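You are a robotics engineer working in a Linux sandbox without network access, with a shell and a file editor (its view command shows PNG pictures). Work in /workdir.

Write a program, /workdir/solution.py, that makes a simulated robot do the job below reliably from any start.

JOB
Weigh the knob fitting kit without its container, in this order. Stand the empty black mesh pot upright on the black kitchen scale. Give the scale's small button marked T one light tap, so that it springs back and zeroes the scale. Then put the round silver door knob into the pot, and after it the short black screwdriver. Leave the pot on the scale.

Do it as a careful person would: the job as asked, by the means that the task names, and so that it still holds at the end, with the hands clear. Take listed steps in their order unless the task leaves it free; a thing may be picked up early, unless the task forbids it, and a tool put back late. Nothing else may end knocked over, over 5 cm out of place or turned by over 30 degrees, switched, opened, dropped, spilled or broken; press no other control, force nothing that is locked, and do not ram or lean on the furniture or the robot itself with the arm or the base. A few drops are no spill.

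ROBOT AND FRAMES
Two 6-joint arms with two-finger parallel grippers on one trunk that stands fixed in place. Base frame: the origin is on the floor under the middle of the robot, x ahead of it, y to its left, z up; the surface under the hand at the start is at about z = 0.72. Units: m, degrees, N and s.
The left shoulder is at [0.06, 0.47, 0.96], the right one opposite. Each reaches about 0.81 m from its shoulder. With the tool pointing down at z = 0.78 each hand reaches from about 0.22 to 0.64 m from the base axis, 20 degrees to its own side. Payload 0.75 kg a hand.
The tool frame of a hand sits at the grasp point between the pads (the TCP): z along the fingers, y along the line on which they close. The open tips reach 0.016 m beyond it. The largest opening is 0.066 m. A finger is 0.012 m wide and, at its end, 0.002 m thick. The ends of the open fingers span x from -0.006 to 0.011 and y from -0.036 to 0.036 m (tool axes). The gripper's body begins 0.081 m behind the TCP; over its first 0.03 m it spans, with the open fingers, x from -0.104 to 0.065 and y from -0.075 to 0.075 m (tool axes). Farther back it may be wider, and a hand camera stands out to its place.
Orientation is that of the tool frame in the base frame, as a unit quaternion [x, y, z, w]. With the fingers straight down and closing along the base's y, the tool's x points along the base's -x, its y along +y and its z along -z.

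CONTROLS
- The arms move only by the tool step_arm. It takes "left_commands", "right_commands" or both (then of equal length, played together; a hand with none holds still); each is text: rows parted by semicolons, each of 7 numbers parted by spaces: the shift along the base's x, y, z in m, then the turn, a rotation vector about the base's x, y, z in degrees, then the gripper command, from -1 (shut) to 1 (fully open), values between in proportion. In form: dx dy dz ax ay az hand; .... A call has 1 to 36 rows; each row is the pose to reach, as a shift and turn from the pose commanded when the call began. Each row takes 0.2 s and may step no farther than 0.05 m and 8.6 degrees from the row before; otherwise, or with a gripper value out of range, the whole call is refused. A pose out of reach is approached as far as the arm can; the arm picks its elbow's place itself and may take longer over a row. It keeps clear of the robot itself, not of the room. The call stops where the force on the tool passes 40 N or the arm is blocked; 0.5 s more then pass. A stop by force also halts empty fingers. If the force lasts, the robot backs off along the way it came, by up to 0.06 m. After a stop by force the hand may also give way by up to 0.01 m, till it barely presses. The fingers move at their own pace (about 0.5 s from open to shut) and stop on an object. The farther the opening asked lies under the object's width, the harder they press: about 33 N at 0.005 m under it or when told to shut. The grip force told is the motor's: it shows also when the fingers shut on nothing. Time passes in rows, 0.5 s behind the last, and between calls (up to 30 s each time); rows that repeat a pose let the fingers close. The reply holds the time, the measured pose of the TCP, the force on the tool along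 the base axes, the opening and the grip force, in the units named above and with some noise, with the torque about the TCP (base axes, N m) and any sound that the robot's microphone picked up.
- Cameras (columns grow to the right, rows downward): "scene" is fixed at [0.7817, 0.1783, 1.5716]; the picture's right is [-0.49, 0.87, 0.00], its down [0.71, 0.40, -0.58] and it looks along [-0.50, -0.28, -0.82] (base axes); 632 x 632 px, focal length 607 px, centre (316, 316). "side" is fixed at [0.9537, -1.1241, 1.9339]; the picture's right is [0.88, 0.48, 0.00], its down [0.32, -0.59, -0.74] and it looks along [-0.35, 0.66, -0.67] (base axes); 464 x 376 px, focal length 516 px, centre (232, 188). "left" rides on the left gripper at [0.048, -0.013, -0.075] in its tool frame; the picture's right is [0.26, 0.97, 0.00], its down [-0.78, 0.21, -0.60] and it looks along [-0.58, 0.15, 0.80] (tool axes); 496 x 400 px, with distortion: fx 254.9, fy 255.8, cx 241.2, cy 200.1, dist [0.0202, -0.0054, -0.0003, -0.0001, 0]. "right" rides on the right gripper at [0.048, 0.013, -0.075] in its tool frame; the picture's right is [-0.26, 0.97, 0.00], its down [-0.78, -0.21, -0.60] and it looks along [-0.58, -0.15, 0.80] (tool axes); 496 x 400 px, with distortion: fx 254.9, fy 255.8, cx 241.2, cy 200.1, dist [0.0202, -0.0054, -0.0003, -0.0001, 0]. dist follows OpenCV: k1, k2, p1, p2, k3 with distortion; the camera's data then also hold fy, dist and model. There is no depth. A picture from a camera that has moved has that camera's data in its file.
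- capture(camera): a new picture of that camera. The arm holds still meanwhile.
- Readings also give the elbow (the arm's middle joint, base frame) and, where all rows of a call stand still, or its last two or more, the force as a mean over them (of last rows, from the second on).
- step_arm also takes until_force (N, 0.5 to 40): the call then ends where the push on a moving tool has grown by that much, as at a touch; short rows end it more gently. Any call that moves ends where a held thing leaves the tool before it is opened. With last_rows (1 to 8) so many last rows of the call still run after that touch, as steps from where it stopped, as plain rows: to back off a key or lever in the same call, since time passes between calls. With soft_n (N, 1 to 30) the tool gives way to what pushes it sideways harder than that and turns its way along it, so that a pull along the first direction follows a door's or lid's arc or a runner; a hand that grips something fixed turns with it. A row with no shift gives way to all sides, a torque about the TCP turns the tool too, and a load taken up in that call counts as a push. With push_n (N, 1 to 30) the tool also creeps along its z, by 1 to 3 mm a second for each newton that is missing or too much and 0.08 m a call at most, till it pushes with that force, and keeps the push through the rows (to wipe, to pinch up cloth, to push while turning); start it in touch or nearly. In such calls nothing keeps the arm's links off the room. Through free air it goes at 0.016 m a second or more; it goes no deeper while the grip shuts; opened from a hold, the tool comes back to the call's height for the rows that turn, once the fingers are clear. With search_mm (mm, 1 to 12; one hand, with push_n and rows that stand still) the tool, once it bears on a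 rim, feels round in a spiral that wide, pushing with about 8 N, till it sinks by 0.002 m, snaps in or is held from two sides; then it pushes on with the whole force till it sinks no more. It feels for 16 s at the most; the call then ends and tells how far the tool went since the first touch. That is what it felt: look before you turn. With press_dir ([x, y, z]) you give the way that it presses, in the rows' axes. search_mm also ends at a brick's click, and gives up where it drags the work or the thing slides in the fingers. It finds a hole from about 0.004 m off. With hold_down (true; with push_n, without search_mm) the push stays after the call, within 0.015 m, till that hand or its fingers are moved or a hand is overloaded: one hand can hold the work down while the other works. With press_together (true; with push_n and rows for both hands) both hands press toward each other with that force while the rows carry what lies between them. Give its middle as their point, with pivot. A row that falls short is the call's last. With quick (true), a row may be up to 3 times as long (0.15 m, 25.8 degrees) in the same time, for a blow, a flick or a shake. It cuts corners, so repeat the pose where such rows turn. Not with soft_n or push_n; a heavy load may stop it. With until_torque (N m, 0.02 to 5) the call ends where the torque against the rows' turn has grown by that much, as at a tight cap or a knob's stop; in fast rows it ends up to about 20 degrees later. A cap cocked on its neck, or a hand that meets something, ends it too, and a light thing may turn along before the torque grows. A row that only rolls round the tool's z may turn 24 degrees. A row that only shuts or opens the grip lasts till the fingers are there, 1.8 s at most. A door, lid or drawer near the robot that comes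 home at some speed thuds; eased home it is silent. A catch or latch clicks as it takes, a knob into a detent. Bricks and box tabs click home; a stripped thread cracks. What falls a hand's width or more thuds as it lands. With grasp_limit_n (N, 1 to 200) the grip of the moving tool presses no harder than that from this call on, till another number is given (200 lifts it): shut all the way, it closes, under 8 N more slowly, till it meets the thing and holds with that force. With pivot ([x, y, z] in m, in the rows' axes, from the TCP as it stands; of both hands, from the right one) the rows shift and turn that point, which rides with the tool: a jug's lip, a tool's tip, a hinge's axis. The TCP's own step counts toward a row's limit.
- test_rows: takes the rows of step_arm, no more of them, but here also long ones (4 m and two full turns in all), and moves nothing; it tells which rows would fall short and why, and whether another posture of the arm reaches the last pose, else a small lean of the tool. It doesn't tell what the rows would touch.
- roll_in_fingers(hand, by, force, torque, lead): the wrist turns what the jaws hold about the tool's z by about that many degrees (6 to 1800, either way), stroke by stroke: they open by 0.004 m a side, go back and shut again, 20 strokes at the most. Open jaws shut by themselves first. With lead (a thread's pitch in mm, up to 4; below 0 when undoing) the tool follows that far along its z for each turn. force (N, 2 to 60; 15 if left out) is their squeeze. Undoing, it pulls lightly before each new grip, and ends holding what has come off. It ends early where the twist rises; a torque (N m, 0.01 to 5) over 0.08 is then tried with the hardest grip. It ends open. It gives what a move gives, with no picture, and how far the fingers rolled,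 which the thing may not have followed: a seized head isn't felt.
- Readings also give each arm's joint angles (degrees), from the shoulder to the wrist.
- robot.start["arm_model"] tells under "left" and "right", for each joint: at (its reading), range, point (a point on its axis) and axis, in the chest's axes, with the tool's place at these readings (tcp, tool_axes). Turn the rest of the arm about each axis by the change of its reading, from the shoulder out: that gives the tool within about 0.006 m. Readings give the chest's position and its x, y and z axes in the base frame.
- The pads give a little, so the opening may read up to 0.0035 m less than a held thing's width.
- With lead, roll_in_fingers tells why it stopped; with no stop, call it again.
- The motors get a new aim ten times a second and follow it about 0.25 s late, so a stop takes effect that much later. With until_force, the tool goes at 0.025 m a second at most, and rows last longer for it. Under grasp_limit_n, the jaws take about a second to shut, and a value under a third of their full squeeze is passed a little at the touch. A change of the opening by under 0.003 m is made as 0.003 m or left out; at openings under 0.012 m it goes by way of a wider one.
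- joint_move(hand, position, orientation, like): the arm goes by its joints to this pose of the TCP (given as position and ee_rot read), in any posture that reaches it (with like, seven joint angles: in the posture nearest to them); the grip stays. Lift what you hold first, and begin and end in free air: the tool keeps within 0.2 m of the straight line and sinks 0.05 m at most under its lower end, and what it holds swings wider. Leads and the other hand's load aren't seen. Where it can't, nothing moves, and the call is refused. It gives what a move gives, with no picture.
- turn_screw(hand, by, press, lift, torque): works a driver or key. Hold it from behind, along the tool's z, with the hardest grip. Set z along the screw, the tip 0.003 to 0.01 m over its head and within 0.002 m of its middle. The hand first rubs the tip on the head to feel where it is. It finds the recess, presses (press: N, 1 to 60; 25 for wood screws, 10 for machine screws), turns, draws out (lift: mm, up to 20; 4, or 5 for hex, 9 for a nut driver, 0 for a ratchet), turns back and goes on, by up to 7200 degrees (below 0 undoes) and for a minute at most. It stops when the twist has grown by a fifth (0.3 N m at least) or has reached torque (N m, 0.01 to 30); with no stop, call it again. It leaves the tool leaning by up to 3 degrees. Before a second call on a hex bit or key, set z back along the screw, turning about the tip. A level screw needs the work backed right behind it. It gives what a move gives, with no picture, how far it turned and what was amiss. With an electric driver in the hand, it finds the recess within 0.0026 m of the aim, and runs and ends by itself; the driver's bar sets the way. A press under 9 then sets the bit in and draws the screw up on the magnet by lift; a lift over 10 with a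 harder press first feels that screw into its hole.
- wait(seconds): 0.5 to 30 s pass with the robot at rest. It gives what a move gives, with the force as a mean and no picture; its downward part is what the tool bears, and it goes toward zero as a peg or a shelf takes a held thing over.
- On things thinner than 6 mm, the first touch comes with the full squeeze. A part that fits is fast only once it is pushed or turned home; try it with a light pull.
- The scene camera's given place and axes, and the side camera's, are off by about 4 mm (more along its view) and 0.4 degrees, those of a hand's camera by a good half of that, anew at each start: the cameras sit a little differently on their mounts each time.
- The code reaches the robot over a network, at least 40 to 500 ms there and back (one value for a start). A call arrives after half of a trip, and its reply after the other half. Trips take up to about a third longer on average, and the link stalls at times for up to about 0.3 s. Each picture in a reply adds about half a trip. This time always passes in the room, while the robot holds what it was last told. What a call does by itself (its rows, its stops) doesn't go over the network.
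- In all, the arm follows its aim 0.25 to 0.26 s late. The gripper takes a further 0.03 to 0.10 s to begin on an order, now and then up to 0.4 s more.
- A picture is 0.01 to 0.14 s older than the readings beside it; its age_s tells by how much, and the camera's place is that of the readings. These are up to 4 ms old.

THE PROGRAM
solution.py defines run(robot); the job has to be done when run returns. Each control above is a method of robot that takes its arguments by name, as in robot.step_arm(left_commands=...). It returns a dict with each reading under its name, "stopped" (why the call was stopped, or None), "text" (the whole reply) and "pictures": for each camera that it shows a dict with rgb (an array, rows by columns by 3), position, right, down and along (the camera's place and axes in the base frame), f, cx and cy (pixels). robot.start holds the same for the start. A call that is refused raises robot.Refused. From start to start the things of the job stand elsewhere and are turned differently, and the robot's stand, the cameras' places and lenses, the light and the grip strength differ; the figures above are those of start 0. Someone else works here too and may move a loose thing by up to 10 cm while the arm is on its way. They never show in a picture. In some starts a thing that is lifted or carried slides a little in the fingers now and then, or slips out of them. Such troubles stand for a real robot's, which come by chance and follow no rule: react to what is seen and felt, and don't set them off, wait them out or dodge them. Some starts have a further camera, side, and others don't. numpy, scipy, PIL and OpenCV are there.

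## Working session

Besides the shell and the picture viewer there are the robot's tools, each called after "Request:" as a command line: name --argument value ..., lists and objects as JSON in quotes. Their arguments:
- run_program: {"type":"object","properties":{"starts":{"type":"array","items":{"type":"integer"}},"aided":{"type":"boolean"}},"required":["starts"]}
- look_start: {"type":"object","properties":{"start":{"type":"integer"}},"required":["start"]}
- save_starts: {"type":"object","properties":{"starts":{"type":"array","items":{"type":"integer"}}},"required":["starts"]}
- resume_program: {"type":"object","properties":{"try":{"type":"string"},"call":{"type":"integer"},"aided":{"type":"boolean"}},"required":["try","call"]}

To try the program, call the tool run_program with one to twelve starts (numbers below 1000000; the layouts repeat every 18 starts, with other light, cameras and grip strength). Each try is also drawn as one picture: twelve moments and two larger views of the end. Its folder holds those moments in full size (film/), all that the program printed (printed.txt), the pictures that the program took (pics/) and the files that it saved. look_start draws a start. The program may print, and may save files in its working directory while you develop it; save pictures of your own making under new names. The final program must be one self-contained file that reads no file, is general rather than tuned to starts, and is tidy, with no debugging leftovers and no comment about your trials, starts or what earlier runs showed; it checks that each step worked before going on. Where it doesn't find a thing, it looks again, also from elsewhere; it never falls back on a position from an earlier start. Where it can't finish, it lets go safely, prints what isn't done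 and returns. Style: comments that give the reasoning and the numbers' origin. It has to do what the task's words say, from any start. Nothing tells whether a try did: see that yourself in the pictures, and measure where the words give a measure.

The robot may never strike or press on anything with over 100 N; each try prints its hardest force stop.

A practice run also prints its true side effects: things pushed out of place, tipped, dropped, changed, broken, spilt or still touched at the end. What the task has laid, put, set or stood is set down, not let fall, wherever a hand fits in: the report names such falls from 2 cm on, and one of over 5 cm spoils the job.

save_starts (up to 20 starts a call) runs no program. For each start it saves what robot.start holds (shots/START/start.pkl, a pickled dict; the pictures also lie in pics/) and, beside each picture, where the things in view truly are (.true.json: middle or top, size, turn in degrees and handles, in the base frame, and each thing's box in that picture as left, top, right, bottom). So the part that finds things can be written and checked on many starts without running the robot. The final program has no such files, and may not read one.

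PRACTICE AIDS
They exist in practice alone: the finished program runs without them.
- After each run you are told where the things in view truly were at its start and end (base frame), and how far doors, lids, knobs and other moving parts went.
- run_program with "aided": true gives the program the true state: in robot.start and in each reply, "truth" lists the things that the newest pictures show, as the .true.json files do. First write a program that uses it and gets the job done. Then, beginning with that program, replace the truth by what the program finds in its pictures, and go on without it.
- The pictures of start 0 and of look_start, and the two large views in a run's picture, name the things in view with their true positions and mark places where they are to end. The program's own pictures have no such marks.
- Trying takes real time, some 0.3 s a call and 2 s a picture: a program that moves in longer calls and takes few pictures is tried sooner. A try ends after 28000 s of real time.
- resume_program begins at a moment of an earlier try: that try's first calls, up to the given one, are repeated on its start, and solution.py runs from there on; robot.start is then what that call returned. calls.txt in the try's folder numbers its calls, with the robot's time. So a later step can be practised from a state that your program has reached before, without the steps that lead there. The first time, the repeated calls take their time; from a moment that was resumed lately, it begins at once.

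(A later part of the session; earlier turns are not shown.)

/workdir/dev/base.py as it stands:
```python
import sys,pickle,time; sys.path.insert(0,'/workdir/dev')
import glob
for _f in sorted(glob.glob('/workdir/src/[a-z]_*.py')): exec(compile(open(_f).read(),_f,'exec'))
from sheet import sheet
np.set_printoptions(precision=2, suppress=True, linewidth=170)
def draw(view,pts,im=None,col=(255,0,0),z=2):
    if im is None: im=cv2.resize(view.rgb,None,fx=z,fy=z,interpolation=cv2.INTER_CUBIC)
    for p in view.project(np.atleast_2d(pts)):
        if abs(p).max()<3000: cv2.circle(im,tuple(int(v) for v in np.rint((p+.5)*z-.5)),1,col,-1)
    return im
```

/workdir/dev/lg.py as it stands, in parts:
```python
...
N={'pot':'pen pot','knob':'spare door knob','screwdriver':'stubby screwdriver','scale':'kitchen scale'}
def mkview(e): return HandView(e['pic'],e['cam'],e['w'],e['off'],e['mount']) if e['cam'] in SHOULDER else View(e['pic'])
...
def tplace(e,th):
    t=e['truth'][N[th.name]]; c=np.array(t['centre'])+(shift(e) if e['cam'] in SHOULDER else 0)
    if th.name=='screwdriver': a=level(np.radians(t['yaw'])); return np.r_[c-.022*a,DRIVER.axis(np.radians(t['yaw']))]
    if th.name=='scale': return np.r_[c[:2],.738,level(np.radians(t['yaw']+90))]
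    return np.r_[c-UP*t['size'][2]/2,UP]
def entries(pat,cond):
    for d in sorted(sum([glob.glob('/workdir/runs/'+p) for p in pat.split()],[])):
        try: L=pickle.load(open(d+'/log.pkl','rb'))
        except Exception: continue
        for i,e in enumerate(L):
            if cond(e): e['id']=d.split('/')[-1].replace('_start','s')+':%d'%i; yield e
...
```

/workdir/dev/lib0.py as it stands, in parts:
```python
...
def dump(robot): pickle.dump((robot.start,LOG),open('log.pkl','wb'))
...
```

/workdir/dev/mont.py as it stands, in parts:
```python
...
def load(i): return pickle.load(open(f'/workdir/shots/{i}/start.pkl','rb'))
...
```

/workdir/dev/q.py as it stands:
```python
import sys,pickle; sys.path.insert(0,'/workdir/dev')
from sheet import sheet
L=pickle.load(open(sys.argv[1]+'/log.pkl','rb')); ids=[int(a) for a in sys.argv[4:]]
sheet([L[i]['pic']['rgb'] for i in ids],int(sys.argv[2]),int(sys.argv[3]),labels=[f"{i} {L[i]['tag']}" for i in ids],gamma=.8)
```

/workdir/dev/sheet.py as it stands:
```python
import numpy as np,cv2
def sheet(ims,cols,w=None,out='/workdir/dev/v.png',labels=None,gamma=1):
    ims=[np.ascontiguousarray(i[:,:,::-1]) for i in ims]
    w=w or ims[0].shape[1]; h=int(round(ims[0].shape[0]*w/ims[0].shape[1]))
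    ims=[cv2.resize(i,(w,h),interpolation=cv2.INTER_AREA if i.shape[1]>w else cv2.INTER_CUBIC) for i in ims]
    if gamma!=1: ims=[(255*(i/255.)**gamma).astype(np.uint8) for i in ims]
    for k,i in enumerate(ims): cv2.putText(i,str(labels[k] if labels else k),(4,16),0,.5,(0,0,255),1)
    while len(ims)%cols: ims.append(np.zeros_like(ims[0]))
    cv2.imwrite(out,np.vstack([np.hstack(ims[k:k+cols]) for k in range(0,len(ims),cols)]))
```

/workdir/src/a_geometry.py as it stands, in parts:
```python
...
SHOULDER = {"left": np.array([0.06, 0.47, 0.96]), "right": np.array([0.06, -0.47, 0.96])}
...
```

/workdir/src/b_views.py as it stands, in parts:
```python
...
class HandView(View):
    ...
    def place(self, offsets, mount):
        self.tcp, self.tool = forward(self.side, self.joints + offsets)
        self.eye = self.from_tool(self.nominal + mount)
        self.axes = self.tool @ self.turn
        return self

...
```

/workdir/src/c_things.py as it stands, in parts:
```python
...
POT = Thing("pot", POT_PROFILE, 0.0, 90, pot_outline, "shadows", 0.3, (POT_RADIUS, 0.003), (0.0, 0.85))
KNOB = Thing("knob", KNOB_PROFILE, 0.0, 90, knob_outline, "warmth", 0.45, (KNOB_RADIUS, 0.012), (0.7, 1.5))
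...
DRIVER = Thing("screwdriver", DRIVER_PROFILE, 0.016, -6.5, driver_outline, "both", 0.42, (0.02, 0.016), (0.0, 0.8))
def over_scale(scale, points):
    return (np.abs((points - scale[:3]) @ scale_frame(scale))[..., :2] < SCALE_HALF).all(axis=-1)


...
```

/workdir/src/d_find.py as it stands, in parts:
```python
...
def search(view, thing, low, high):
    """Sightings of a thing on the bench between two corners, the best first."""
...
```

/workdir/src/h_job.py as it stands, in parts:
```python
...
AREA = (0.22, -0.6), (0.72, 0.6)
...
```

```bash
cd /workdir && cat > dev/o.sh <<'E'
#!/bin/bash
# o.sh RUN [from_call] [to_call]: log without plain moves
awk -v a=${2:-0} -v b=${3:-9999} '$1>=a && $1<=b' /workdir/runs/$1/o.txt | grep -v " follow " | sed 's/  */ /g' | cut -c1-${W:-150}
E
chmod +x dev/o.sh; dev/o.sh 011_start16 18 | head -50; echo; dev/o.sh 011_start11 40 135
```

```text
 19 35.5 pic 6 right study_scale<calibrate
 21 39.4 pic 7 right study_scale<calibrate
 21 39.4 fit_mount [ 0.3 -1. 2.2] 0.77 
 21 39.4 fit_offsets [ 0.5 -0.2 0.1 -2.7 -0.5 -2.9] [-1. 0.1 0.1 1.5 1. -0.1] [-0.7 -2.9 0.1] misfit 0.28 
 23 43.9 pic 8 scene leads<take<stand_pot
 24 43.9 pic 9 side leads<take<stand_pot
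 24 43.9 search pot s0.89 [-1.6 -5.4 -0.3] a0 tilt0 | s0.27 [153.2 680.6 -0.1] a0 tilt0 | s0.17 [146.8 732.4 -0.2] a0 tilt0 (0.7s)
 24 43.9 search pot s0.79 [ 2.8 -0.8 -1. ] a0 tilt0 | s0.28 [-356.9 694.2 -0. ] a0 tilt0 | s0.25 [ 34.2 291.6 -0.1] a0 tilt0 (0.7s)
 26 49.5 pic 10 right close_in<take<stand_pot
 26 49.5 sight pot s0.85 v0.95 [-3.1 -1.4 -0.7] a0 tilt0 
 26 49.5 plan_pinch lean 15 width 3.0 
 28 52.6 pic 11 right close_in<take<stand_pot
 28 52.6 sight pot s0.84 v0.58 [-2.7 -1.4 -2. ] a0 tilt0 
 35 59.2 grip 0.0 -> 2.2 miss [-0.3 -0.1 -0.5] 
 39 65.5 pic 12 left still_there<stand_pot
 39 65.5 sight scale s0.98 v0.73 [ 3.2 -3.8 -3.7] a1 tilt0 
 39 65.5 still_there True 
 45 71.7 grip 32.0 -> 32.1 miss [2.9 2.4 5. ] 
 48 75.7 pic 13 right scale_views<inspect<stand_pot
 48 75.7 sight scale s0.99 v0.95 [ 0.4 -0.3 0.2] a0 tilt0 
 48 75.7 sight pot s0.59 v1.00 [ 1.2 -0.1 -0.4] a0 tilt0 
 48 75.7 shows_zero False width 48.0 
 50 81.1 pic 14 right tap<zero_scale
 50 81.1 sight NONE scale s0.46 v0.27 [-0.7 0.8 -0.1] a0 tilt0 
 50 81.1 SETBACK the button doesn't show where it was
 52 84.3 pic 15 right tap<zero_scale
 52 84.3 sight NONE scale s0.46 v0.27 [-0.4 0.7 -0.1] a0 tilt0 
 52 84.3 SETBACK the button doesn't show where it was
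 54 87.5 pic 16 right tap<zero_scale
 54 87.5 sight NONE scale s0.46 v0.28 [-0.4 0.6 -0. ] a1 tilt0 
 54 87.5 SETBACK the button doesn't show where it was
 56 90.8 pic 17 right tap<zero_scale
 56 90.8 sight NONE scale s0.42 v0.26 [-0.7 0.7 0.1] a0 tilt0 
 56 90.8 SETBACK the button doesn't show where it was
 58 94.0 pic 18 right tap<zero_scale
 58 94.0 sight NONE scale s0.45 v0.27 [-0.4 0.6 0. ] a0 tilt0 
 58 94.0 SETBACK the button doesn't show where it was
 60 97.2 pic 19 right tap<zero_scale
 60 97.2 sight NONE scale s0.46 v0.27 [-0.5 0.7 0.2] a0 tilt0 
 60 97.2 SETBACK the button doesn't show where it was

 45 73.4 grip 32.0 -> 32.0 miss [2.3 1.3 4.6] 
 48 78.4 pic 13 right scale_views<inspect<stand_pot
 48 78.4 sight scale s0.99 v0.94 [-0.2 0.2 -0.2] a0 tilt0 
 48 78.4 sight pot s0.53 v1.00 [ 0.9 1.3 -0.2] a0 tilt0 
 48 78.4 shows_zero False width 47.5 
 50 83.7 pic 14 right tap<zero_scale
 50 83.7 sight scale s0.83 v0.51 [0.1 0.4 0.2] a0 tilt0 
 52 87.0 SOUND tap<zero_scale click
 55 93.6 pic 15 right scale_views<inspect<zero_scale
 55 93.6 sight scale s0.98 v0.95 [ 0.2 -0.1 -0. ] a0 tilt0 
 55 93.6 sight pot s0.56 v1.00 [ 1.2 1. -0.1] a0 tilt0 
 55 93.6 shows_zero True width 29.0 
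 57 98.5 pic 16 scene leads<take<put_in
 58 98.5 pic 17 side leads<take<put_in
 58 98.5 search knob 
 58 98.5 search knob s0.81 [-1.4 3.5 -0.1] a0 tilt0 | s0.34 [-229.6 260.9 0. ] a0 tilt0 | s0.33 [-249.7 312.8 0. ] a0 tilt0 (0.6s)
 60 103.4 pic 18 left close_in<take<put_in
 60 103.4 sight knob s0.64 v1.00 [ 2. -1. -3.] a0 tilt0 
 60 103.4 plan_grasp lean 18 width 15.8 
 62 107.2 pic 19 left close_in<take<put_in
 62 107.2 sight knob s0.64 v1.00 [ 0.6 -0.5 0.5] a0 tilt0 
 69 113.8 grip 0.0 -> 13.6 miss [-0.2 1.4 -2.6] 
 70 114.8 plan_drop lean 15 fall 40 
 72 119.0 pic 20 right still_there<put_in
 72 119.0 sight pot s0.59 v1.00 [-1.1 4.6 -1.9] a0 tilt0 
 72 119.0 still_there True 
 73 119.0 pic 21 left put_in
 73 119.0 sight pot s0.37 v0.74 [-2.9 0.8 0.6] a0 tilt0 
 82 126.2 pic 22 right put_in
 83 127.4 grip 18.6 -> 18.4 miss [ 2.4 -1.3 0.2] 
 85 130.4 STOPPED travel<scale_views<inspect stopped in row 4 (left hand): the force on the tool passed its limit at 40 N (the readings are from after
 85 130.4 SETBACK the left arm stopped in row 4 (left hand): the force on the tool passed its limit at 40 N (the readings are from after the stop); th
 88 133.7 STOPPED park<leads<take stopped in row 3 (left hand): the force on the tool passed its limit at 40 N (the readings are from after the stop);
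 88 133.7 SETBACK the left arm stopped in row 3 (left hand): the force on the tool passed its limit at 40 N (the readings are from after the stop); th
 92 140.3 pic 23 scene leads<take<put_in
 93 140.3 pic 24 side leads<take<put_in
 93 140.3 search knob 
 93 140.3 search knob s0.43 [-155.4 390.8 -22. ] a0 tilt0 | s0.31 [-174.4 439.2 -22. ] a0 tilt0 | s0.29 [-167.2 240.3 -22. ] a0 tilt0 
 95 144.9 pic 25 left close_in<take<put_in
 95 144.9 sight NONE knob s0.04 v1.00 [-171. 370.3 -24.9] a0 tilt0 
 95 144.9 search knob s0.36 [222.2 522.8 -22. ] a0 tilt0 | s0.34 [189.1 456.8 -22. ] a0 tilt0 | s0.33 [194.1 431.1 -21.9] a0 tilt0 (0.6s)
 97 150.1 pic 26 left leads<take<put_in
 97 150.1 search knob s0.34 [192.8 435.6 -22. ] a0 tilt0 | s0.30 [218.8 446.5 -22. ] a0 tilt0 | s0.27 [227.3 394.8 -21.9] a0 tilt0 (0.6s)
 99 154.4 pic 27 left leads<take<put_in
 99 154.4 search knob s-0.08 [-112.1 76.7 -22. ] a0 tilt0 
101 159.5 pic 28 left leads<take<put_in
101 159.5 search knob s0.48 [194.8 551.4 -21.9] a0 tilt0 | s0.47 [218.9 427.3 -21.8] a0 tilt0 | s0.41 [188. 518.3 -22.2] a0 tilt0 (0.6s)
103 163.9 pic 29 left close_in<take<put_in
103 163.9 sight knob s0.48 v1.00 [184.6 540.4 -24.9] a0 tilt0 
103 163.9 plan_grasp lean 18 width 15.8 (0.5s)
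105 168.3 pic 30 left close_in<take<put_in
105 168.3 sight NONE knob s0.35 v1.00 [186.6 546.4 -27.7] a0 tilt0 
107 171.7 pic 31 left close_in<take<put_in
107 171.7 sight NONE knob s0.45 v1.00 [184.1 540.9 -21.6] a0 tilt0 
107 171.7 search knob s0.45 [184.3 540.8 -21.7] a0 tilt0 | s0.43 [192.9 446.8 -21.9] a0 tilt0 | s0.42 [188.4 510.5 -22. ] a0 tilt0 (0.6s)
109 175.4 pic 32 left close_in<take<put_in
109 175.4 sight NONE knob s0.43 v1.00 [214.8 427.8 -18.4] a0 tilt0 
109 175.4 search knob s0.47 [190.6 459.3 -22.2] a0 tilt0 | s0.43 [198.8 527.7 -21.7] a0 tilt0 | s0.40 [182.8 552.4 -21.9] a0 tilt0 (0.7s)
111 178.7 pic 33 left close_in<take<put_in
111 178.7 sight knob s0.52 v1.00 [189.7 455.5 -19.4] a0 tilt0 
111 178.7 plan_grasp lean 18 width 15.8 
113 182.4 pic 34 left close_in<take<put_in
113 182.4 sight NONE knob s0.26 v1.00 [188.4 457.1 -16.3] a0 tilt0 
115 185.7 pic 35 left close_in<take<put_in
115 185.7 sight knob s0.56 v1.00 [191.3 455.6 -22.6] a0 tilt0 
115 185.7 plan_grasp lean 18 width 15.8 (0.5s)
117 189.4 pic 36 left close_in<take<put_in
117 189.4 sight NONE knob s0.25 v1.00 [190.7 458.7 -22.4] a0 tilt0 
121 193.2 lower STALL 
121 193.2 SETBACK the fingers met something over the knob
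123 198.3 pic 37 scene leads<take<put_in
124 198.3 pic 38 side leads<take<put_in
124 198.3 search knob 
124 198.3 search knob s0.33 [-167.9 244.4 -21.9] a0 tilt0 
126 204.1 pic 39 left leads<take<put_in
126 204.1 search knob s0.38 [223.6 445.6 -22. ] a0 tilt0 | s0.33 [197. 434.5 -22. ] a0 tilt0 | s0.13 [-59. 69.6 -22. ] a0 tilt0 
128 208.3 pic 40 left leads<take<put_in
128 208.3 search knob s0.15 [-132.3 97.9 -22. ] a0 tilt0 | s-0.09 [-112.1 76.7 -22. ] a0 tilt0 
130 213.4 pic 41 left leads<take<put_in
130 213.4 search knob s0.49 [222.4 426.5 -22. ] a0 tilt0 | s0.42 [196.5 550.3 -22. ] a0 tilt0 | s0.42 [189.3 517.6 -22.1] a0 tilt0 (0.7s)
132 218.1 pic 42 left close_in<take<put_in
132 218.1 sight NONE knob s0.42 v1.00 [218.7 428.8 -18.3] a0 tilt0 
132 218.1 search knob s0.47 [193.8 459.2 -22.1] a0 tilt0 | s0.42 [220. 428.4 -21.1] a0 tilt0 | s0.41 [183.1 551.5 -21.9] a0 tilt0 (0.7s)
134 221.6 pic 43 left close_in<take<put_in
134 221.6 sight knob s0.48 v1.00 [193.8 454.6 -19.4] a0 tilt0 
134 221.6 plan_grasp lean 24 width 15.8 
```

```bash
cd /workdir && dev/o.sh 011_start10 18 112; echo; sed 's/  */ /g' runs/011_start6/o.txt | awk '$1>=17' | cut -c1-120
```

```text
 19 40.1 pic 6 right study_scale<calibrate
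 21 44.3 pic 7 right study_scale<calibrate
 21 44.3 fit_mount [ 1.8 0.2 -0.8] 0.77 
 21 44.3 fit_offsets [-0.2 0.2 0.3 2.9 0.8 0.2] [ 0.5 0.1 -0. 0.5 -1.7 -4.4] [ 0.5 5. -0. ] misfit 0.26 
 23 49.4 pic 8 scene leads<take<stand_pot
 24 49.4 pic 9 side leads<take<stand_pot
 24 49.4 search pot s1.00 [ 0.2 -14.3 1. ] a0 tilt0 | s0.13 [-205.6 358.4 0.7] a0 tilt0 | s0.06 [-83. 238. 0.] a0 tilt0 
 24 49.4 search pot s0.68 [ 4.2 -6.8 -0.5] a0 tilt0 | s0.31 [227.4 735.6 -0. ] a0 tilt0 | s0.18 [-199.5 452.5 0.1] a0 tilt0 (0.7s)
 26 55.7 pic 10 right close_in<take<stand_pot
 26 55.7 sight pot s0.95 v0.86 [ 3.4 0. -0.2] a0 tilt0 
 26 55.7 plan_pinch lean 0 width 3.0 
 28 59.2 pic 11 right close_in<take<stand_pot
 28 59.2 sight NONE pot s0.04 v0.63 [38. 15.8 1.4] a0 tilt0 
 30 62.8 pic 12 right close_in<take<stand_pot
 30 62.8 sight NONE pot s0.13 v1.00 [70.6 16.5 3. ] a0 tilt0 
 30 62.8 search pot s0.97 [3.9 0.4 0.1] a0 tilt0 
 32 66.1 pic 13 right close_in<take<stand_pot
 32 66.1 sight pot s0.98 v0.97 [3.7 0.3 0.2] a0 tilt0 
 32 66.1 plan_pinch lean 0 width 3.0 
 34 69.6 pic 14 right close_in<take<stand_pot
 34 69.6 sight pot s0.86 v0.75 [ 3.8 0.3 -1. ] a0 tilt0 
 41 77.7 grip 0.0 -> 4.0 miss [ 0.2 0.5 -0.5] 
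 46 85.9 pic 15 left still_there<stand_pot
 46 85.9 sight NONE scale s0.56 v0.35 [-3.9 1.2 -0.3] a1 tilt0 
 46 85.9 still_there False 
 52 92.9 grip 32.0 -> 31.9 miss [ 0.4 -0.5 -0.4] 
 55 98.5 pic 16 right scale_views<inspect<stand_pot
 55 98.5 sight scale s0.99 v0.98 [ 0.1 0.8 -0.6] a0 tilt0 
 55 98.5 sight pot s0.57 v1.00 [ 1.1 1.6 -0.8] a0 tilt0 
 55 98.5 shows_zero False width 48.0 
 57 104.8 pic 17 right tap<zero_scale
 57 104.8 sight scale s0.85 v0.53 [-0.7 1.1 -0.5] a0 tilt0 
 60 109.8 SOUND tap<zero_scale click
 63 116.8 pic 18 right scale_views<inspect<zero_scale
 63 116.8 sight scale s0.99 v0.98 [-0.1 0.4 -0.6] a0 tilt0 
 63 116.8 sight pot s0.57 v1.00 [ 1.1 1.2 -1.2] a0 tilt0 
 63 116.8 shows_zero True width 28.5 
 65 122.0 pic 19 scene leads<take<put_in
 66 122.0 pic 20 side leads<take<put_in
 66 122.0 search knob s0.60 [ -0.7 -12.9 -0.2] a0 tilt0 | s0.14 [ 228.7 -655.4 -0. ] a0 tilt0 | s0.11 [ 10.9 -188.2 -0. ] a0 tilt0 
 66 122.0 search knob s0.63 [324. 289.7 -0. ] a0 tilt0 | s0.62 [ 2.5 -7.5 -0.1] a0 tilt0 | s0.54 [324.6 200.6 0.1] a0 tilt0 (0.5s)
 68 128.0 pic 21 left close_in<take<put_in
 68 128.0 sight knob s0.47 v1.00 [304. 294.4 -2.9] a0 tilt0 
 68 128.0 plan_grasp lean 18 width 15.8 
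 70 132.6 pic 22 left close_in<take<put_in
 70 132.6 sight NONE knob s0.31 v1.00 [304.4 296.7 -2.9] a0 tilt0 
 72 136.4 pic 23 left close_in<take<put_in
 72 136.4 sight NONE knob s0.44 v1.00 [303.5 293.7 0.1] a0 tilt0 
 72 136.4 search knob s0.46 [323. 200.6 -0. ] a0 tilt0 | s0.44 [299.6 323.2 -0.1] a0 tilt0 | s0.43 [303.6 294. 0.1] a0 tilt0 (0.6s)
 74 140.4 pic 24 left close_in<take<put_in
 74 140.4 sight knob s0.47 v1.00 [333.4 210.6 2.9] a0 tilt0 
 74 140.4 plan_grasp lean 24 width 15.8 
 76 145.0 pic 25 left close_in<take<put_in
 76 145.0 sight NONE knob s0.35 v1.00 [322.2 207.7 4.2] a0 tilt0 
 78 149.1 pic 26 left close_in<take<put_in
 78 149.1 sight knob s0.46 v1.00 [331. 210. 5.6] a0 tilt0 
 78 149.1 plan_grasp lean 24 width 15.8 
 80 153.8 pic 27 left close_in<take<put_in
 80 153.8 sight NONE knob s0.31 v1.00 [320.3 209.4 8.1] a0 tilt0 
 85 159.5 lower STALL 
 85 159.5 SETBACK the fingers met something over the knob
 87 164.9 pic 28 scene leads<take<put_in
 88 164.9 pic 29 side leads<take<put_in
 88 164.9 search knob s0.59 [ -0.7 -13. -0.2] a0 tilt0 | s0.13 [ 228.5 -655.9 0. ] a0 tilt0 | s0.11 [ 10.2 -187.6 -0.1] a0 tilt0 
 88 164.9 search knob s0.70 [321.4 289.1 0.1] a0 tilt0 | s0.63 [ 2.5 -7.3 -0.1] a0 tilt0 | s0.53 [322.5 230.8 0. ] a0 tilt0 (0.6s)
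 90 171.0 pic 30 left close_in<take<put_in
 90 171.0 sight NONE knob s0.43 v1.00 [305. 293.5 -2.8] a0 tilt0 
 90 171.0 search knob s0.42 [298.9 322.4 -0.1] a0 tilt0 | s0.42 [303.9 293.7 0.2] a0 tilt0 | s0.37 [317.5 200.2 -0.1] a0 tilt0 (0.6s)
 92 177.6 pic 31 left close_in<take<put_in
 92 177.6 sight knob s0.74 v1.00 [-1.6 -1.3 -3.2] a0 tilt0 
 92 177.6 plan_grasp lean 12 width 15.8 (0.6s)
 94 184.7 pic 32 left close_in<take<put_in
 94 184.7 sight knob s0.76 v1.00 [-1.9 1. 0.4] a0 tilt0 
101 192.8 grip 0.0 -> 14.3 miss [ 0.6 1.1 -1. ] 
102 194.0 plan_drop lean 18 fall 41 
104 200.0 pic 33 right still_there<put_in
104 200.0 sight pot s0.42 v1.00 [ 2.4 -1.6 -1.8] a0 tilt0 
104 200.0 still_there True 
105 200.0 pic 34 left put_in
105 200.0 sight pot s0.43 v0.72 [ 5.9 1.6 -6.4] a0 tilt0 

 17 33.7 follow l 19 rows miss [0.2 0.8 1.2] w66.0 park 
 18 37.7 follow r 17 rows miss [ 0.7 -1.3 0.4] w66.0 travel 
 19 37.7 pic 6 right study_scale<calibrate
 20 41.6 follow r 15 rows miss [-0.3 0.9 -1. ] w66.0 travel 
 21 41.6 pic 7 right study_scale<calibrate
 21 41.6 fit_mount [-1. -2.8 4.6] 0.75 
 21 41.6 fit_offsets [-0.7 0.1 -0.1 1.5 0.5 -1.8] [ 0.8 0. -0.1 -1.1 0.7 -0.9] [-4.2 0.5 0.2] misfit 0.30 
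 22 46.2 follow r 17 rows miss [0.3 0.7 2.3] w66.0 park 
 23 46.2 pic 8 scene leads<take<stand_pot
 24 46.2 pic 9 side leads<take<stand_pot
 24 46.2 search pot s1.00 [ 4.7 5.2 -2.9] a0 tilt0 | s0.10 [-223.2 383. -0.5] a0 tilt0 
 24 46.2 search pot s0.85 [2.3 6. 0. ] a0 tilt0 | s0.40 [211.2 707.5 -0.2] a0 tilt0 | s0.21 [-192.9 33.5 -0.4] a0 tilt0 
 25 51.4 follow r 16 rows miss [ 0.9 -0. 1. ] w66.0 travel 
 26 51.4 pic 10 right close_in<take<stand_pot
 26 51.4 sight pot s0.99 v1.00 [1.7 1.6 0.5] a0 tilt0 
 26 51.4 plan_pinch lean 0 width 3.0 
 27 54.7 follow r 10 rows miss [ 1.3 -0.6 0.9] w31.9 travel 
 28 54.7 pic 11 right close_in<take<stand_pot
 28 54.7 sight NONE pot s0.02 v0.61 [-59.5 -19.8 3.5] a0 tilt0 
 29 57.8 follow r 10 rows miss [-0.9 -1.6 -1.3] w66.0 travel 
 30 57.8 pic 12 right close_in<take<stand_pot
 30 57.8 sight NONE pot s0.16 v1.00 [-44.8 -32.4 4.8] a0 tilt0 
 30 57.8 search pot s0.79 [ 2.5 1.7 -0.4] a0 tilt0 | s0.15 [52. 58.7 -0.4] a0 tilt0 
 31 61.0 follow r 9 rows miss [-0.3 -1. 1.2] w66.0 travel 
 32 61.0 pic 13 right close_in<take<stand_pot
 32 61.0 sight pot s0.91 v1.00 [ 1.5 2.2 -0.2] a0 tilt0 
 32 61.0 plan_pinch lean 0 width 3.0 
 33 64.3 follow r 10 rows miss [0. 1. 0.7] w31.9 travel 
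 34 64.3 pic 14 right close_in<take<stand_pot
 34 64.3 sight pot s0.88 v0.63 [0.6 2.6 0.4] a0 tilt0 
 35 65.7 follow r 1 rows miss [-0.7 0.1 -1.2] w31.9 take 
 36 66.5 follow r 1 rows miss [-0.1 0.3 1.4] w31.9 take 
 37 67.3 follow r 1 rows miss [-0.8 -0.1 1. ] w31.9 take 
 38 68.2 follow r 1 rows miss [-1.4 0.1 -0.3] w31.9 take 
 39 69.0 follow r 1 rows miss [-1.7 -0.1 -1. ] w31.9 take 
 40 69.9 follow r 1 rows miss [-0. 0.3 0.9] w31.9 take 
 41 71.1 grip 0.0 -> 4.0 miss [-0.2 0.3 0.4] 
 42 72.1 follow r 2 rows miss [-0.4 0.2 -1. ] w4.0 take 
 43 76.6 follow r 19 rows miss [-0.5 0. -3. ] w4.0 travel 
 44 76.6 pic 15 left still_there<stand_pot
 44 76.6 sight NONE scale s0.33 v0.28 [-0.9 -4. 0.5] a0 tilt0 
 44 76.6 still_there False 
 45 77.7 follow r 1 rows miss [-1.1 0.3 -2.1] w4.0 stand_pot 
 46 78.5 follow r 1 rows miss [-0.3 0.5 -2. ] w4.0 stand_pot 
 47 79.3 follow r 1 rows miss [-0.5 0.2 -2. ] w4.0 stand_pot 
 48 80.2 follow r 1 rows miss [-0. 0.2 -0.4] w4.0 stand_pot 
 49 81.0 follow r 1 rows miss [-0.2 0.6 2.8] w4.0 stand_pot 
 50 82.3 grip 32.0 -> 31.9 miss [-0.4 1.3 -0.7] 
 51 83.5 follow r 3 rows miss [ 0.5 0.9 -0.8] w31.9 stand_pot 
 52 87.0 follow r 14 rows miss [ 0.9 0.1 -0.6] w66.0 travel 
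 53 87.0 pic 16 right scale_views<inspect<stand_pot
 53 87.0 sight scale s0.99 v0.96 [-0.2 0.7 -0.5] a0 tilt0 
 53 87.0 sight pot s0.57 v1.00 [ 1. 2.2 -1. ] a0 tilt0 
 53 87.0 shows_zero False width 47.5 
 54 92.6 follow r 20 rows miss [0.5 2.1 2.1] w0.0 travel 
 55 92.6 pic 17 right tap<zero_scale
 55 92.6 sight scale s0.84 v0.51 [-1. 1.1 -1.3] a0 tilt0 
 56 94.0 follow r 2 rows miss [ 1.2 -0.1 0.6] w0.0 tap 
 57 96.0 SOUND tap<zero_scale click
 57 96.0 follow r 7 rows miss [-0.1 0.6 0.6] w0.0 tap 
 59 102.5 follow r 21 rows miss [ 0.1 0.3 -1.1] w66.0 travel 
 60 102.5 pic 18 right scale_views<inspect<zero_scale
 60 102.5 sight scale s0.99 v0.97 [-0.4 1. -0.6] a0 tilt0 
 60 102.5 sight pot s0.56 v1.00 [ 0.4 2.4 -0.6] a0 tilt0 
 60 102.5 shows_zero True width 29.0 
 61 107.4 follow r 18 rows miss [0.7 0.2 0.3] w66.0 park 
 62 107.4 pic 19 scene leads<take<put_in
 63 107.4 pic 20 side leads<take<put_in
 63 107.4 search knob s0.93 [ 6. 4.5 -0.6] a0 tilt0 | s0.15 [ 153.6 -672.3 -0.4] a0 tilt0 | s0.14 [180.4 70.6 -0.2] a0 t
 63 107.4 search knob s0.72 [222.3 361.7 -0.2] a0 tilt0 | s0.72 [-0.8 8.1 -0.4] a0 tilt0 | s0.49 [246.5 275.8 -0.2] a0 t
 64 112.8 follow l 17 rows miss [ 0.9 -0.2 0.4] w66.0 travel 
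 65 112.8 pic 21 left close_in<take<put_in
 65 112.8 sight knob s0.88 v1.00 [ 1.2 -0.8 -1. ] a0 tilt0 
 65 112.8 plan_grasp lean 12 width 15.8 (0.6s)
 66 118.4 follow l 19 rows miss [ 2.4 -0.8 0.6] w34.0 travel 
 67 118.4 pic 22 left close_in<take<put_in
 67 118.4 sight knob s0.77 v1.00 [1.1 0.8 1. ] a0 tilt0 
 68 119.7 follow l 1 rows miss [ 0.5 -1.4 1.5] w34.0 take 
 69 120.5 follow l 1 rows miss [ 0.7 -0.2 1.6] w34.0 take 
 70 121.4 follow l 1 rows miss [ 0.3 0.5 -0.6] w34.0 take 
 71 122.2 follow l 1 rows miss [ 0.7 -1.2 0.6] w34.0 take 
 72 123.0 follow l 1 rows miss [ 0.8 -0.2 0.7] w34.0 take 
 73 123.9 follow l 1 rows miss [ 0.4 0.2 -0.9] w34.0 take 
 74 125.1 grip 0.0 -> 14.3 miss [ 0.3 -0.1 -1.8] 
 75 126.2 follow l 2 rows miss [ 0.1 0.4 -1.1] w14.3 take 
 75 126.2 plan_drop lean 18 fall 41 
 76 131.3 follow l 22 rows miss [ 0.1 0.1 -2.1] w14.3 travel 
 77 131.3 pic 23 right still_there<put_in
 77 131.3 sight pot s0.54 v1.00 [ 5.1 6.6 -3.8] a0 tilt0 
 77 131.3 still_there True 
 78 131.3 pic 24 left put_in
 78 131.3 sight pot s0.40 v0.72 [-2.9 3.8 2.4] a0 tilt0 
 79 133.1 follow l 1 rows miss [-0.5 0.8 -1.8] w14.3 put_in 
 80 134.0 follow l 1 rows miss [-1.1 1.2 -1.3] w14.3 put_in 
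 81 134.8 follow l 1 rows miss [-1.7 1.6 -2.6] w14.3 put_in 
 82 135.7 follow l 1 rows miss [ 1. -1.8 1.8] w14.3 put_in 
 83 136.5 follow l 1 rows miss [ 0.1 -1. 0.7] w14.3 put_in 
 84 137.3 follow l 1 rows miss [-0.4 0.1 -1.2] w14.3 put_in 
 85 138.2 follow l 1 rows miss [-1.4 1.3 -2.5] w14.3 put_in 
 86 139.0 follow l 1 rows miss [ 0.3 -0.3 -1.7] w14.3 put_in 
 87 139.0 pic 25 right put_in
 88 141.8 grip 19.3 -> 19.3 miss [ 0.3 -0.3 -3.1] 
 89 143.5 follow l 5 rows miss [-0.7 0.3 -0.2] w19.3 put_in 
 90 146.3 follow l 11 rows miss [0.8 2.3 1.1] w65.8 travel 
 91 146.3 pic 26 left scale_views<inspect<put_in
 91 146.3 sight scale s0.93 v0.94 [ 0.1 -0.2 0. ] a0 tilt0 
 91 146.3 sight pot s0.61 v1.00 [ 0.5 -1. -0.6] a0 tilt0 
 91 146.3 same_reading False 
 92 151.7 follow l 21 rows miss [ 1.9 -1.2 -1.4] w65.8 park 
 93 151.7 pic 27 scene leads<take<put_in
 94 151.7 pic 28 side leads<take<put_in
 94 151.7 search screwdriver s0.65 [ 8.5 7.6 -0.4] a0 tilt0 | s0.47 [17.8 7.6 -0.3] a9 tilt0 | s0.46 [-160.4 -26.5 -0.4]
 94 151.7 search screwdriver s0.64 [200. 220.8 -0.2] a64 tilt0 | s0.59 [200.5 221.8 -0.4] a44 tilt0 | s0.52 [ 0.7 5.7 -0
 95 159.3 follow l 17 rows miss [ 0.6 -0.9 1. ] w65.8 travel 
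 96 159.3 pic 29 left close_in<take<put_in
 96 159.3 sight screwdriver s0.77 v1.00 [ 2.5 0.4 -4.2] a1 tilt0 
 96 159.3 plan_grasp lean 17 width 34.3 
 97 167.5 follow l 34 rows miss [-0.7 0.4 -0.9] w49.9 travel 
 98 167.5 pic 30 left close_in<take<put_in
 98 167.5 sight screwdriver s0.64 v1.00 [ 1.5 -0.1 0.4] a2 tilt0 
 99 169.0 follow l 1 rows miss [ 0.7 0.8 -1.2] w49.9 take 
100 169.9 follow l 1 rows miss [ 1.9 -0.8 1. ] w49.9 take 
101 170.7 follow l 1 rows miss [ 0. 0.7 -2. ] w49.9 take 
102 171.6 follow l 1 rows miss [-0.5 1.1 -0.9] w49.9 take 
103 172.4 follow l 1 rows miss [ 0.5 -0.7 1.3] w49.9 take 
104 173.3 follow l 1 rows miss [ 0.2 -1.2 1.5] w49.9 take 
105 174.6 grip 0.0 -> 35.5 miss [-0.7 -0.5 -0.9] 
106 175.6 follow l 2 rows miss [ 1.3 -1. 2.1] w35.5 take 
106 175.6 plan_drop lean 57 fall 28 
107 181.1 follow l 24 rows miss [-0.4 1.5 -3.8] w34.8 travel 
108 181.9 follow l 1 rows miss [-0.7 0.8 -3. ] w34.8 travel 
109 181.9 pic 31 right still_there<put_in
109 181.9 sight pot s0.63 v1.00 [ 5.1 7.2 -3.7] a0 tilt0 
109 181.9 still_there True 
110 183.5 follow l 1 rows miss [0.2 1.4 0.1] w34.8 put_in 
111 184.3 follow l 1 rows miss [-0.1 1.6 -1.3] w34.8 put_in 
112 185.2 follow l 1 rows miss [-0.1 0.9 -0.8] w34.8 put_in 
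113 186.0 follow l 1 rows miss [ 0.6 0.8 -1.6] w34.8 put_in 
114 186.8 follow l 1 rows miss [ 0.2 0.7 -1.2] w34.8 put_in 
115 187.7 follow l 1 rows miss [ 0.6 -0.1 -1.5] w34.8 put_in 
116 188.5 follow l 1 rows miss [-0.1 -0.1 -0.4] w34.8 put_in 
117 189.4 follow l 1 rows miss [ 0.2 0.6 -0.2] w34.8 put_in 
118 189.4 pic 32 right put_in
119 191.2 grip 39.8 -> 39.8 miss [ 0.1 0.9 -1.6] 
120 192.9 follow l 5 rows miss [-1.5 -1.1 -0.3] w39.8 put_in 
121 199.9 follow l 24 rows miss [-2.5 -1.5 0.7] w65.8 travel 
122 199.9 pic 33 left scale_views<inspect<put_in
122 199.9 sight scale s0.86 v0.95 [ 0.2 -0.1 -0. ] a0 tilt0 
122 199.9 sight pot s0.60 v1.00 [ 0.9 -0.3 -0.6] a0 tilt0 
122 199.9 same_reading False 
123 205.3 follow l 21 rows miss [-1.2 -1. -0.8] w65.8 park 
```

```bash
cd /workdir && export OMP_NUM_THREADS=1 && python3 dev/q.py runs/011_start10 3 520 20 21 22 26 27 31 15 33 34; grep -n "^8[3-9] \|^90 " runs/011_start11/calls.txt | cut -c1-100; python3 - <<'E'
exec(open('/workdir/dev/base.py').read())
J=pickle.load(open('runs/011_start11/joints.pkl','rb'))
for j in J:
    if 82<=j['n']<=91: print(j['n'],j['who'],np.degrees(j['q0']).round(),np.degrees(j['q']).round(),np.degrees(j['c']).round(),j['rows'])
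E
```

```text
83:83 127.4 s step_arm
84:84 129.1 s step_arm
85:85 130.4 s step_arm
86:86 131.8 s step_arm
87:87 132.6 s joint_move
88:88 133.7 s step_arm
89:89 134.5 s step_arm
90:90 135.3 s joint_move
84 put_in [-50.  60.  40.   4.  65.   3.] [-50.  54.  37.   4.  74.   3.] [-50.  50.  37.   4.  74.   2.] 5
91 park<leads<take<put_in [-50.  48.  36.   4.  81.   2.] [-14.  -4. 110.   4.  74.  60.] [-14.  -6. 110.   4.  74.  60.] 22
```

View /workdir/dev/v.png

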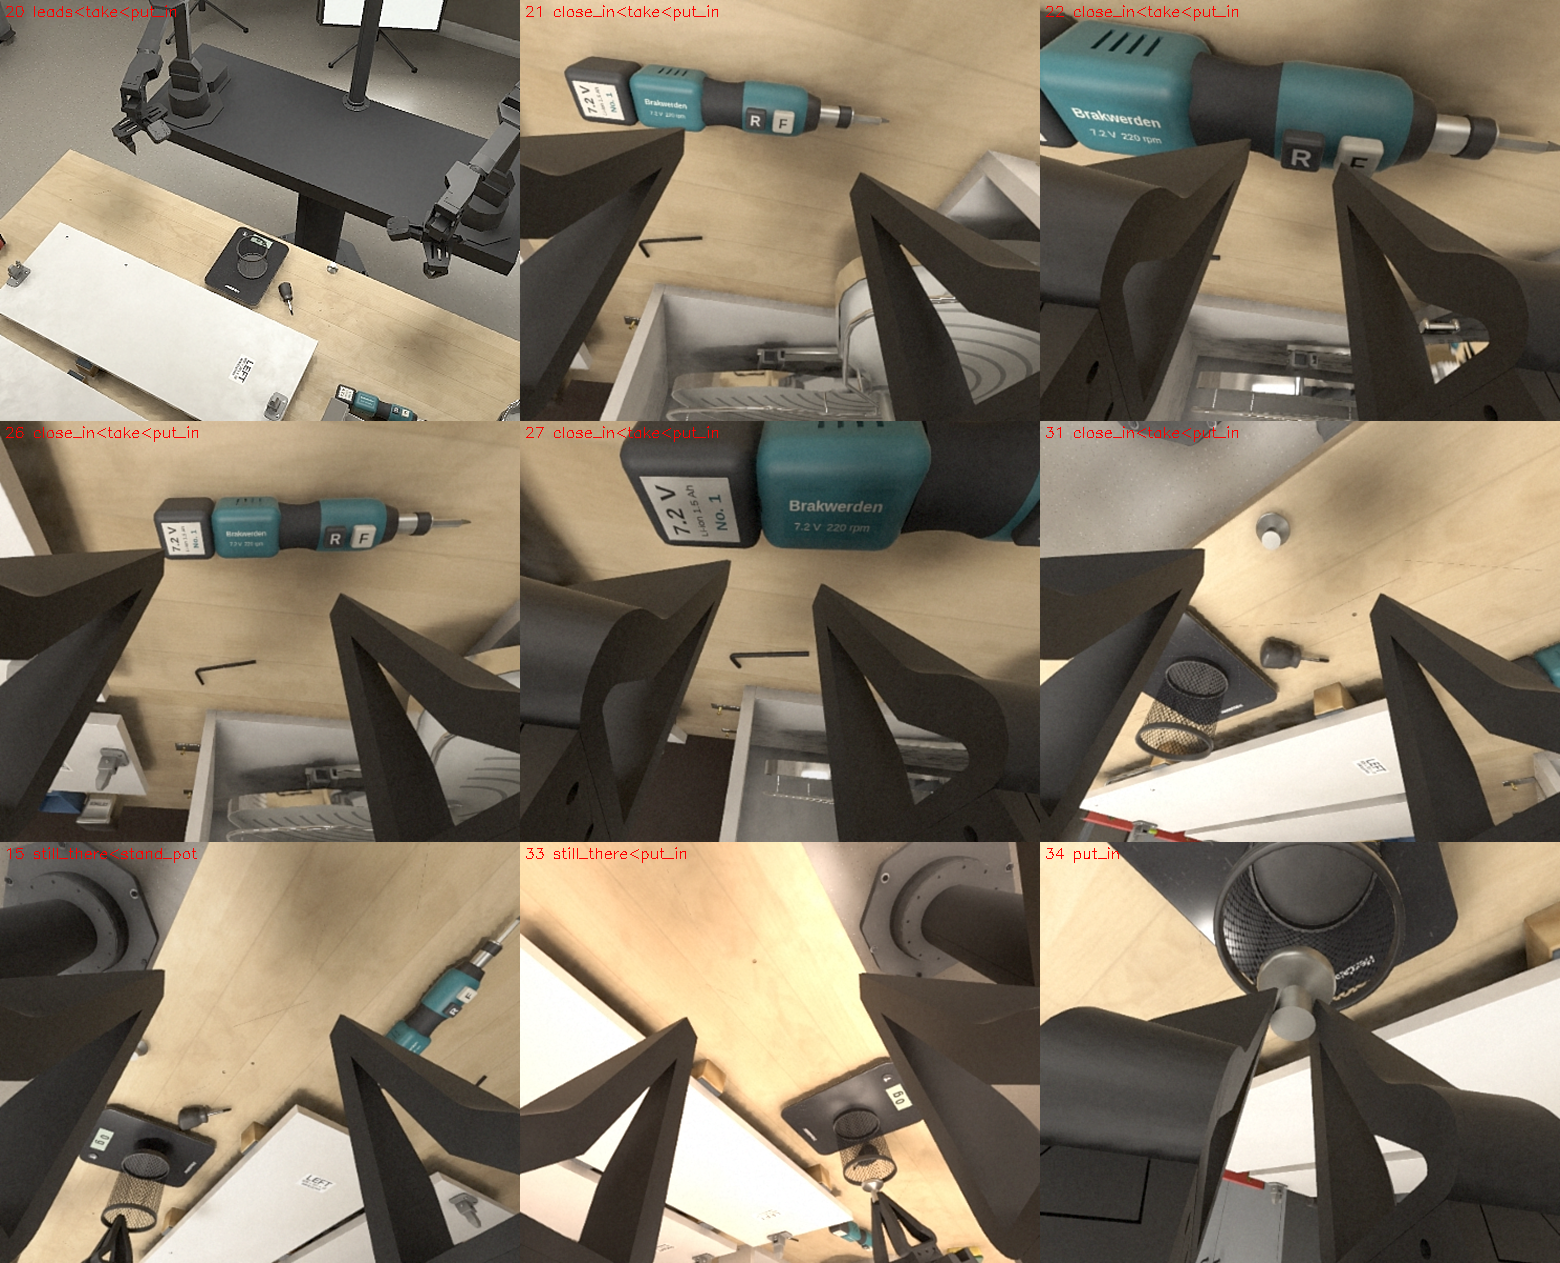

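```bash
cd /workdir && export OMP_NUM_THREADS=1 && cat > dev/a25.py <<'E'
# collect true/false sightings from search in logged views
exec(open('/workdir/dev/lg.py').read())
part=int(sys.argv[2]); out=[]; seenv=set()
E=list(entries(sys.argv[1],lambda e:e['places'].get('scale') is not None and e['tag'].startswith(('close_in','leads'))))
for k,e in enumerate(E):
    key=(e['id'].split(':')[0],e['cam'],tuple(np.round(np.array(e['pic']['position'])/.02)),e['tag'][-9:])
    if key in seenv: continue
    seenv.add(key)
    if len(seenv)%2!=part: continue
    v=mkview(e); v.scale=e['places']['scale']
    for th in(POT,KNOB,DRIVER):
        if N[th.name] not in e['truth']: continue
        p=tplace(e,th)
        for s in search(v,th,*AREA):
            if s.score<.25 or over_scale(v.scale,s.place[:3]): continue
            d=np.linalg.norm((s.place-p)[:2]); good=d<(.008 if e['cam'] in SHOULDER else .022) and s.place[3:]@p[3:]>.95
            out.append((e['id'],th.name,s,good,d))
out=[(a,b,tuple(s),g,d) for a,b,s,g,d in out]
pickle.dump(out,open('/tmp/sight%d.pkl'%part,'wb')); print(len(out))
E
(python3 dev/a25.py '011_* 010_*' 0 &  python3 dev/a25.py '011_* 010_*' 1; wait)
```

```text
406
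437
```

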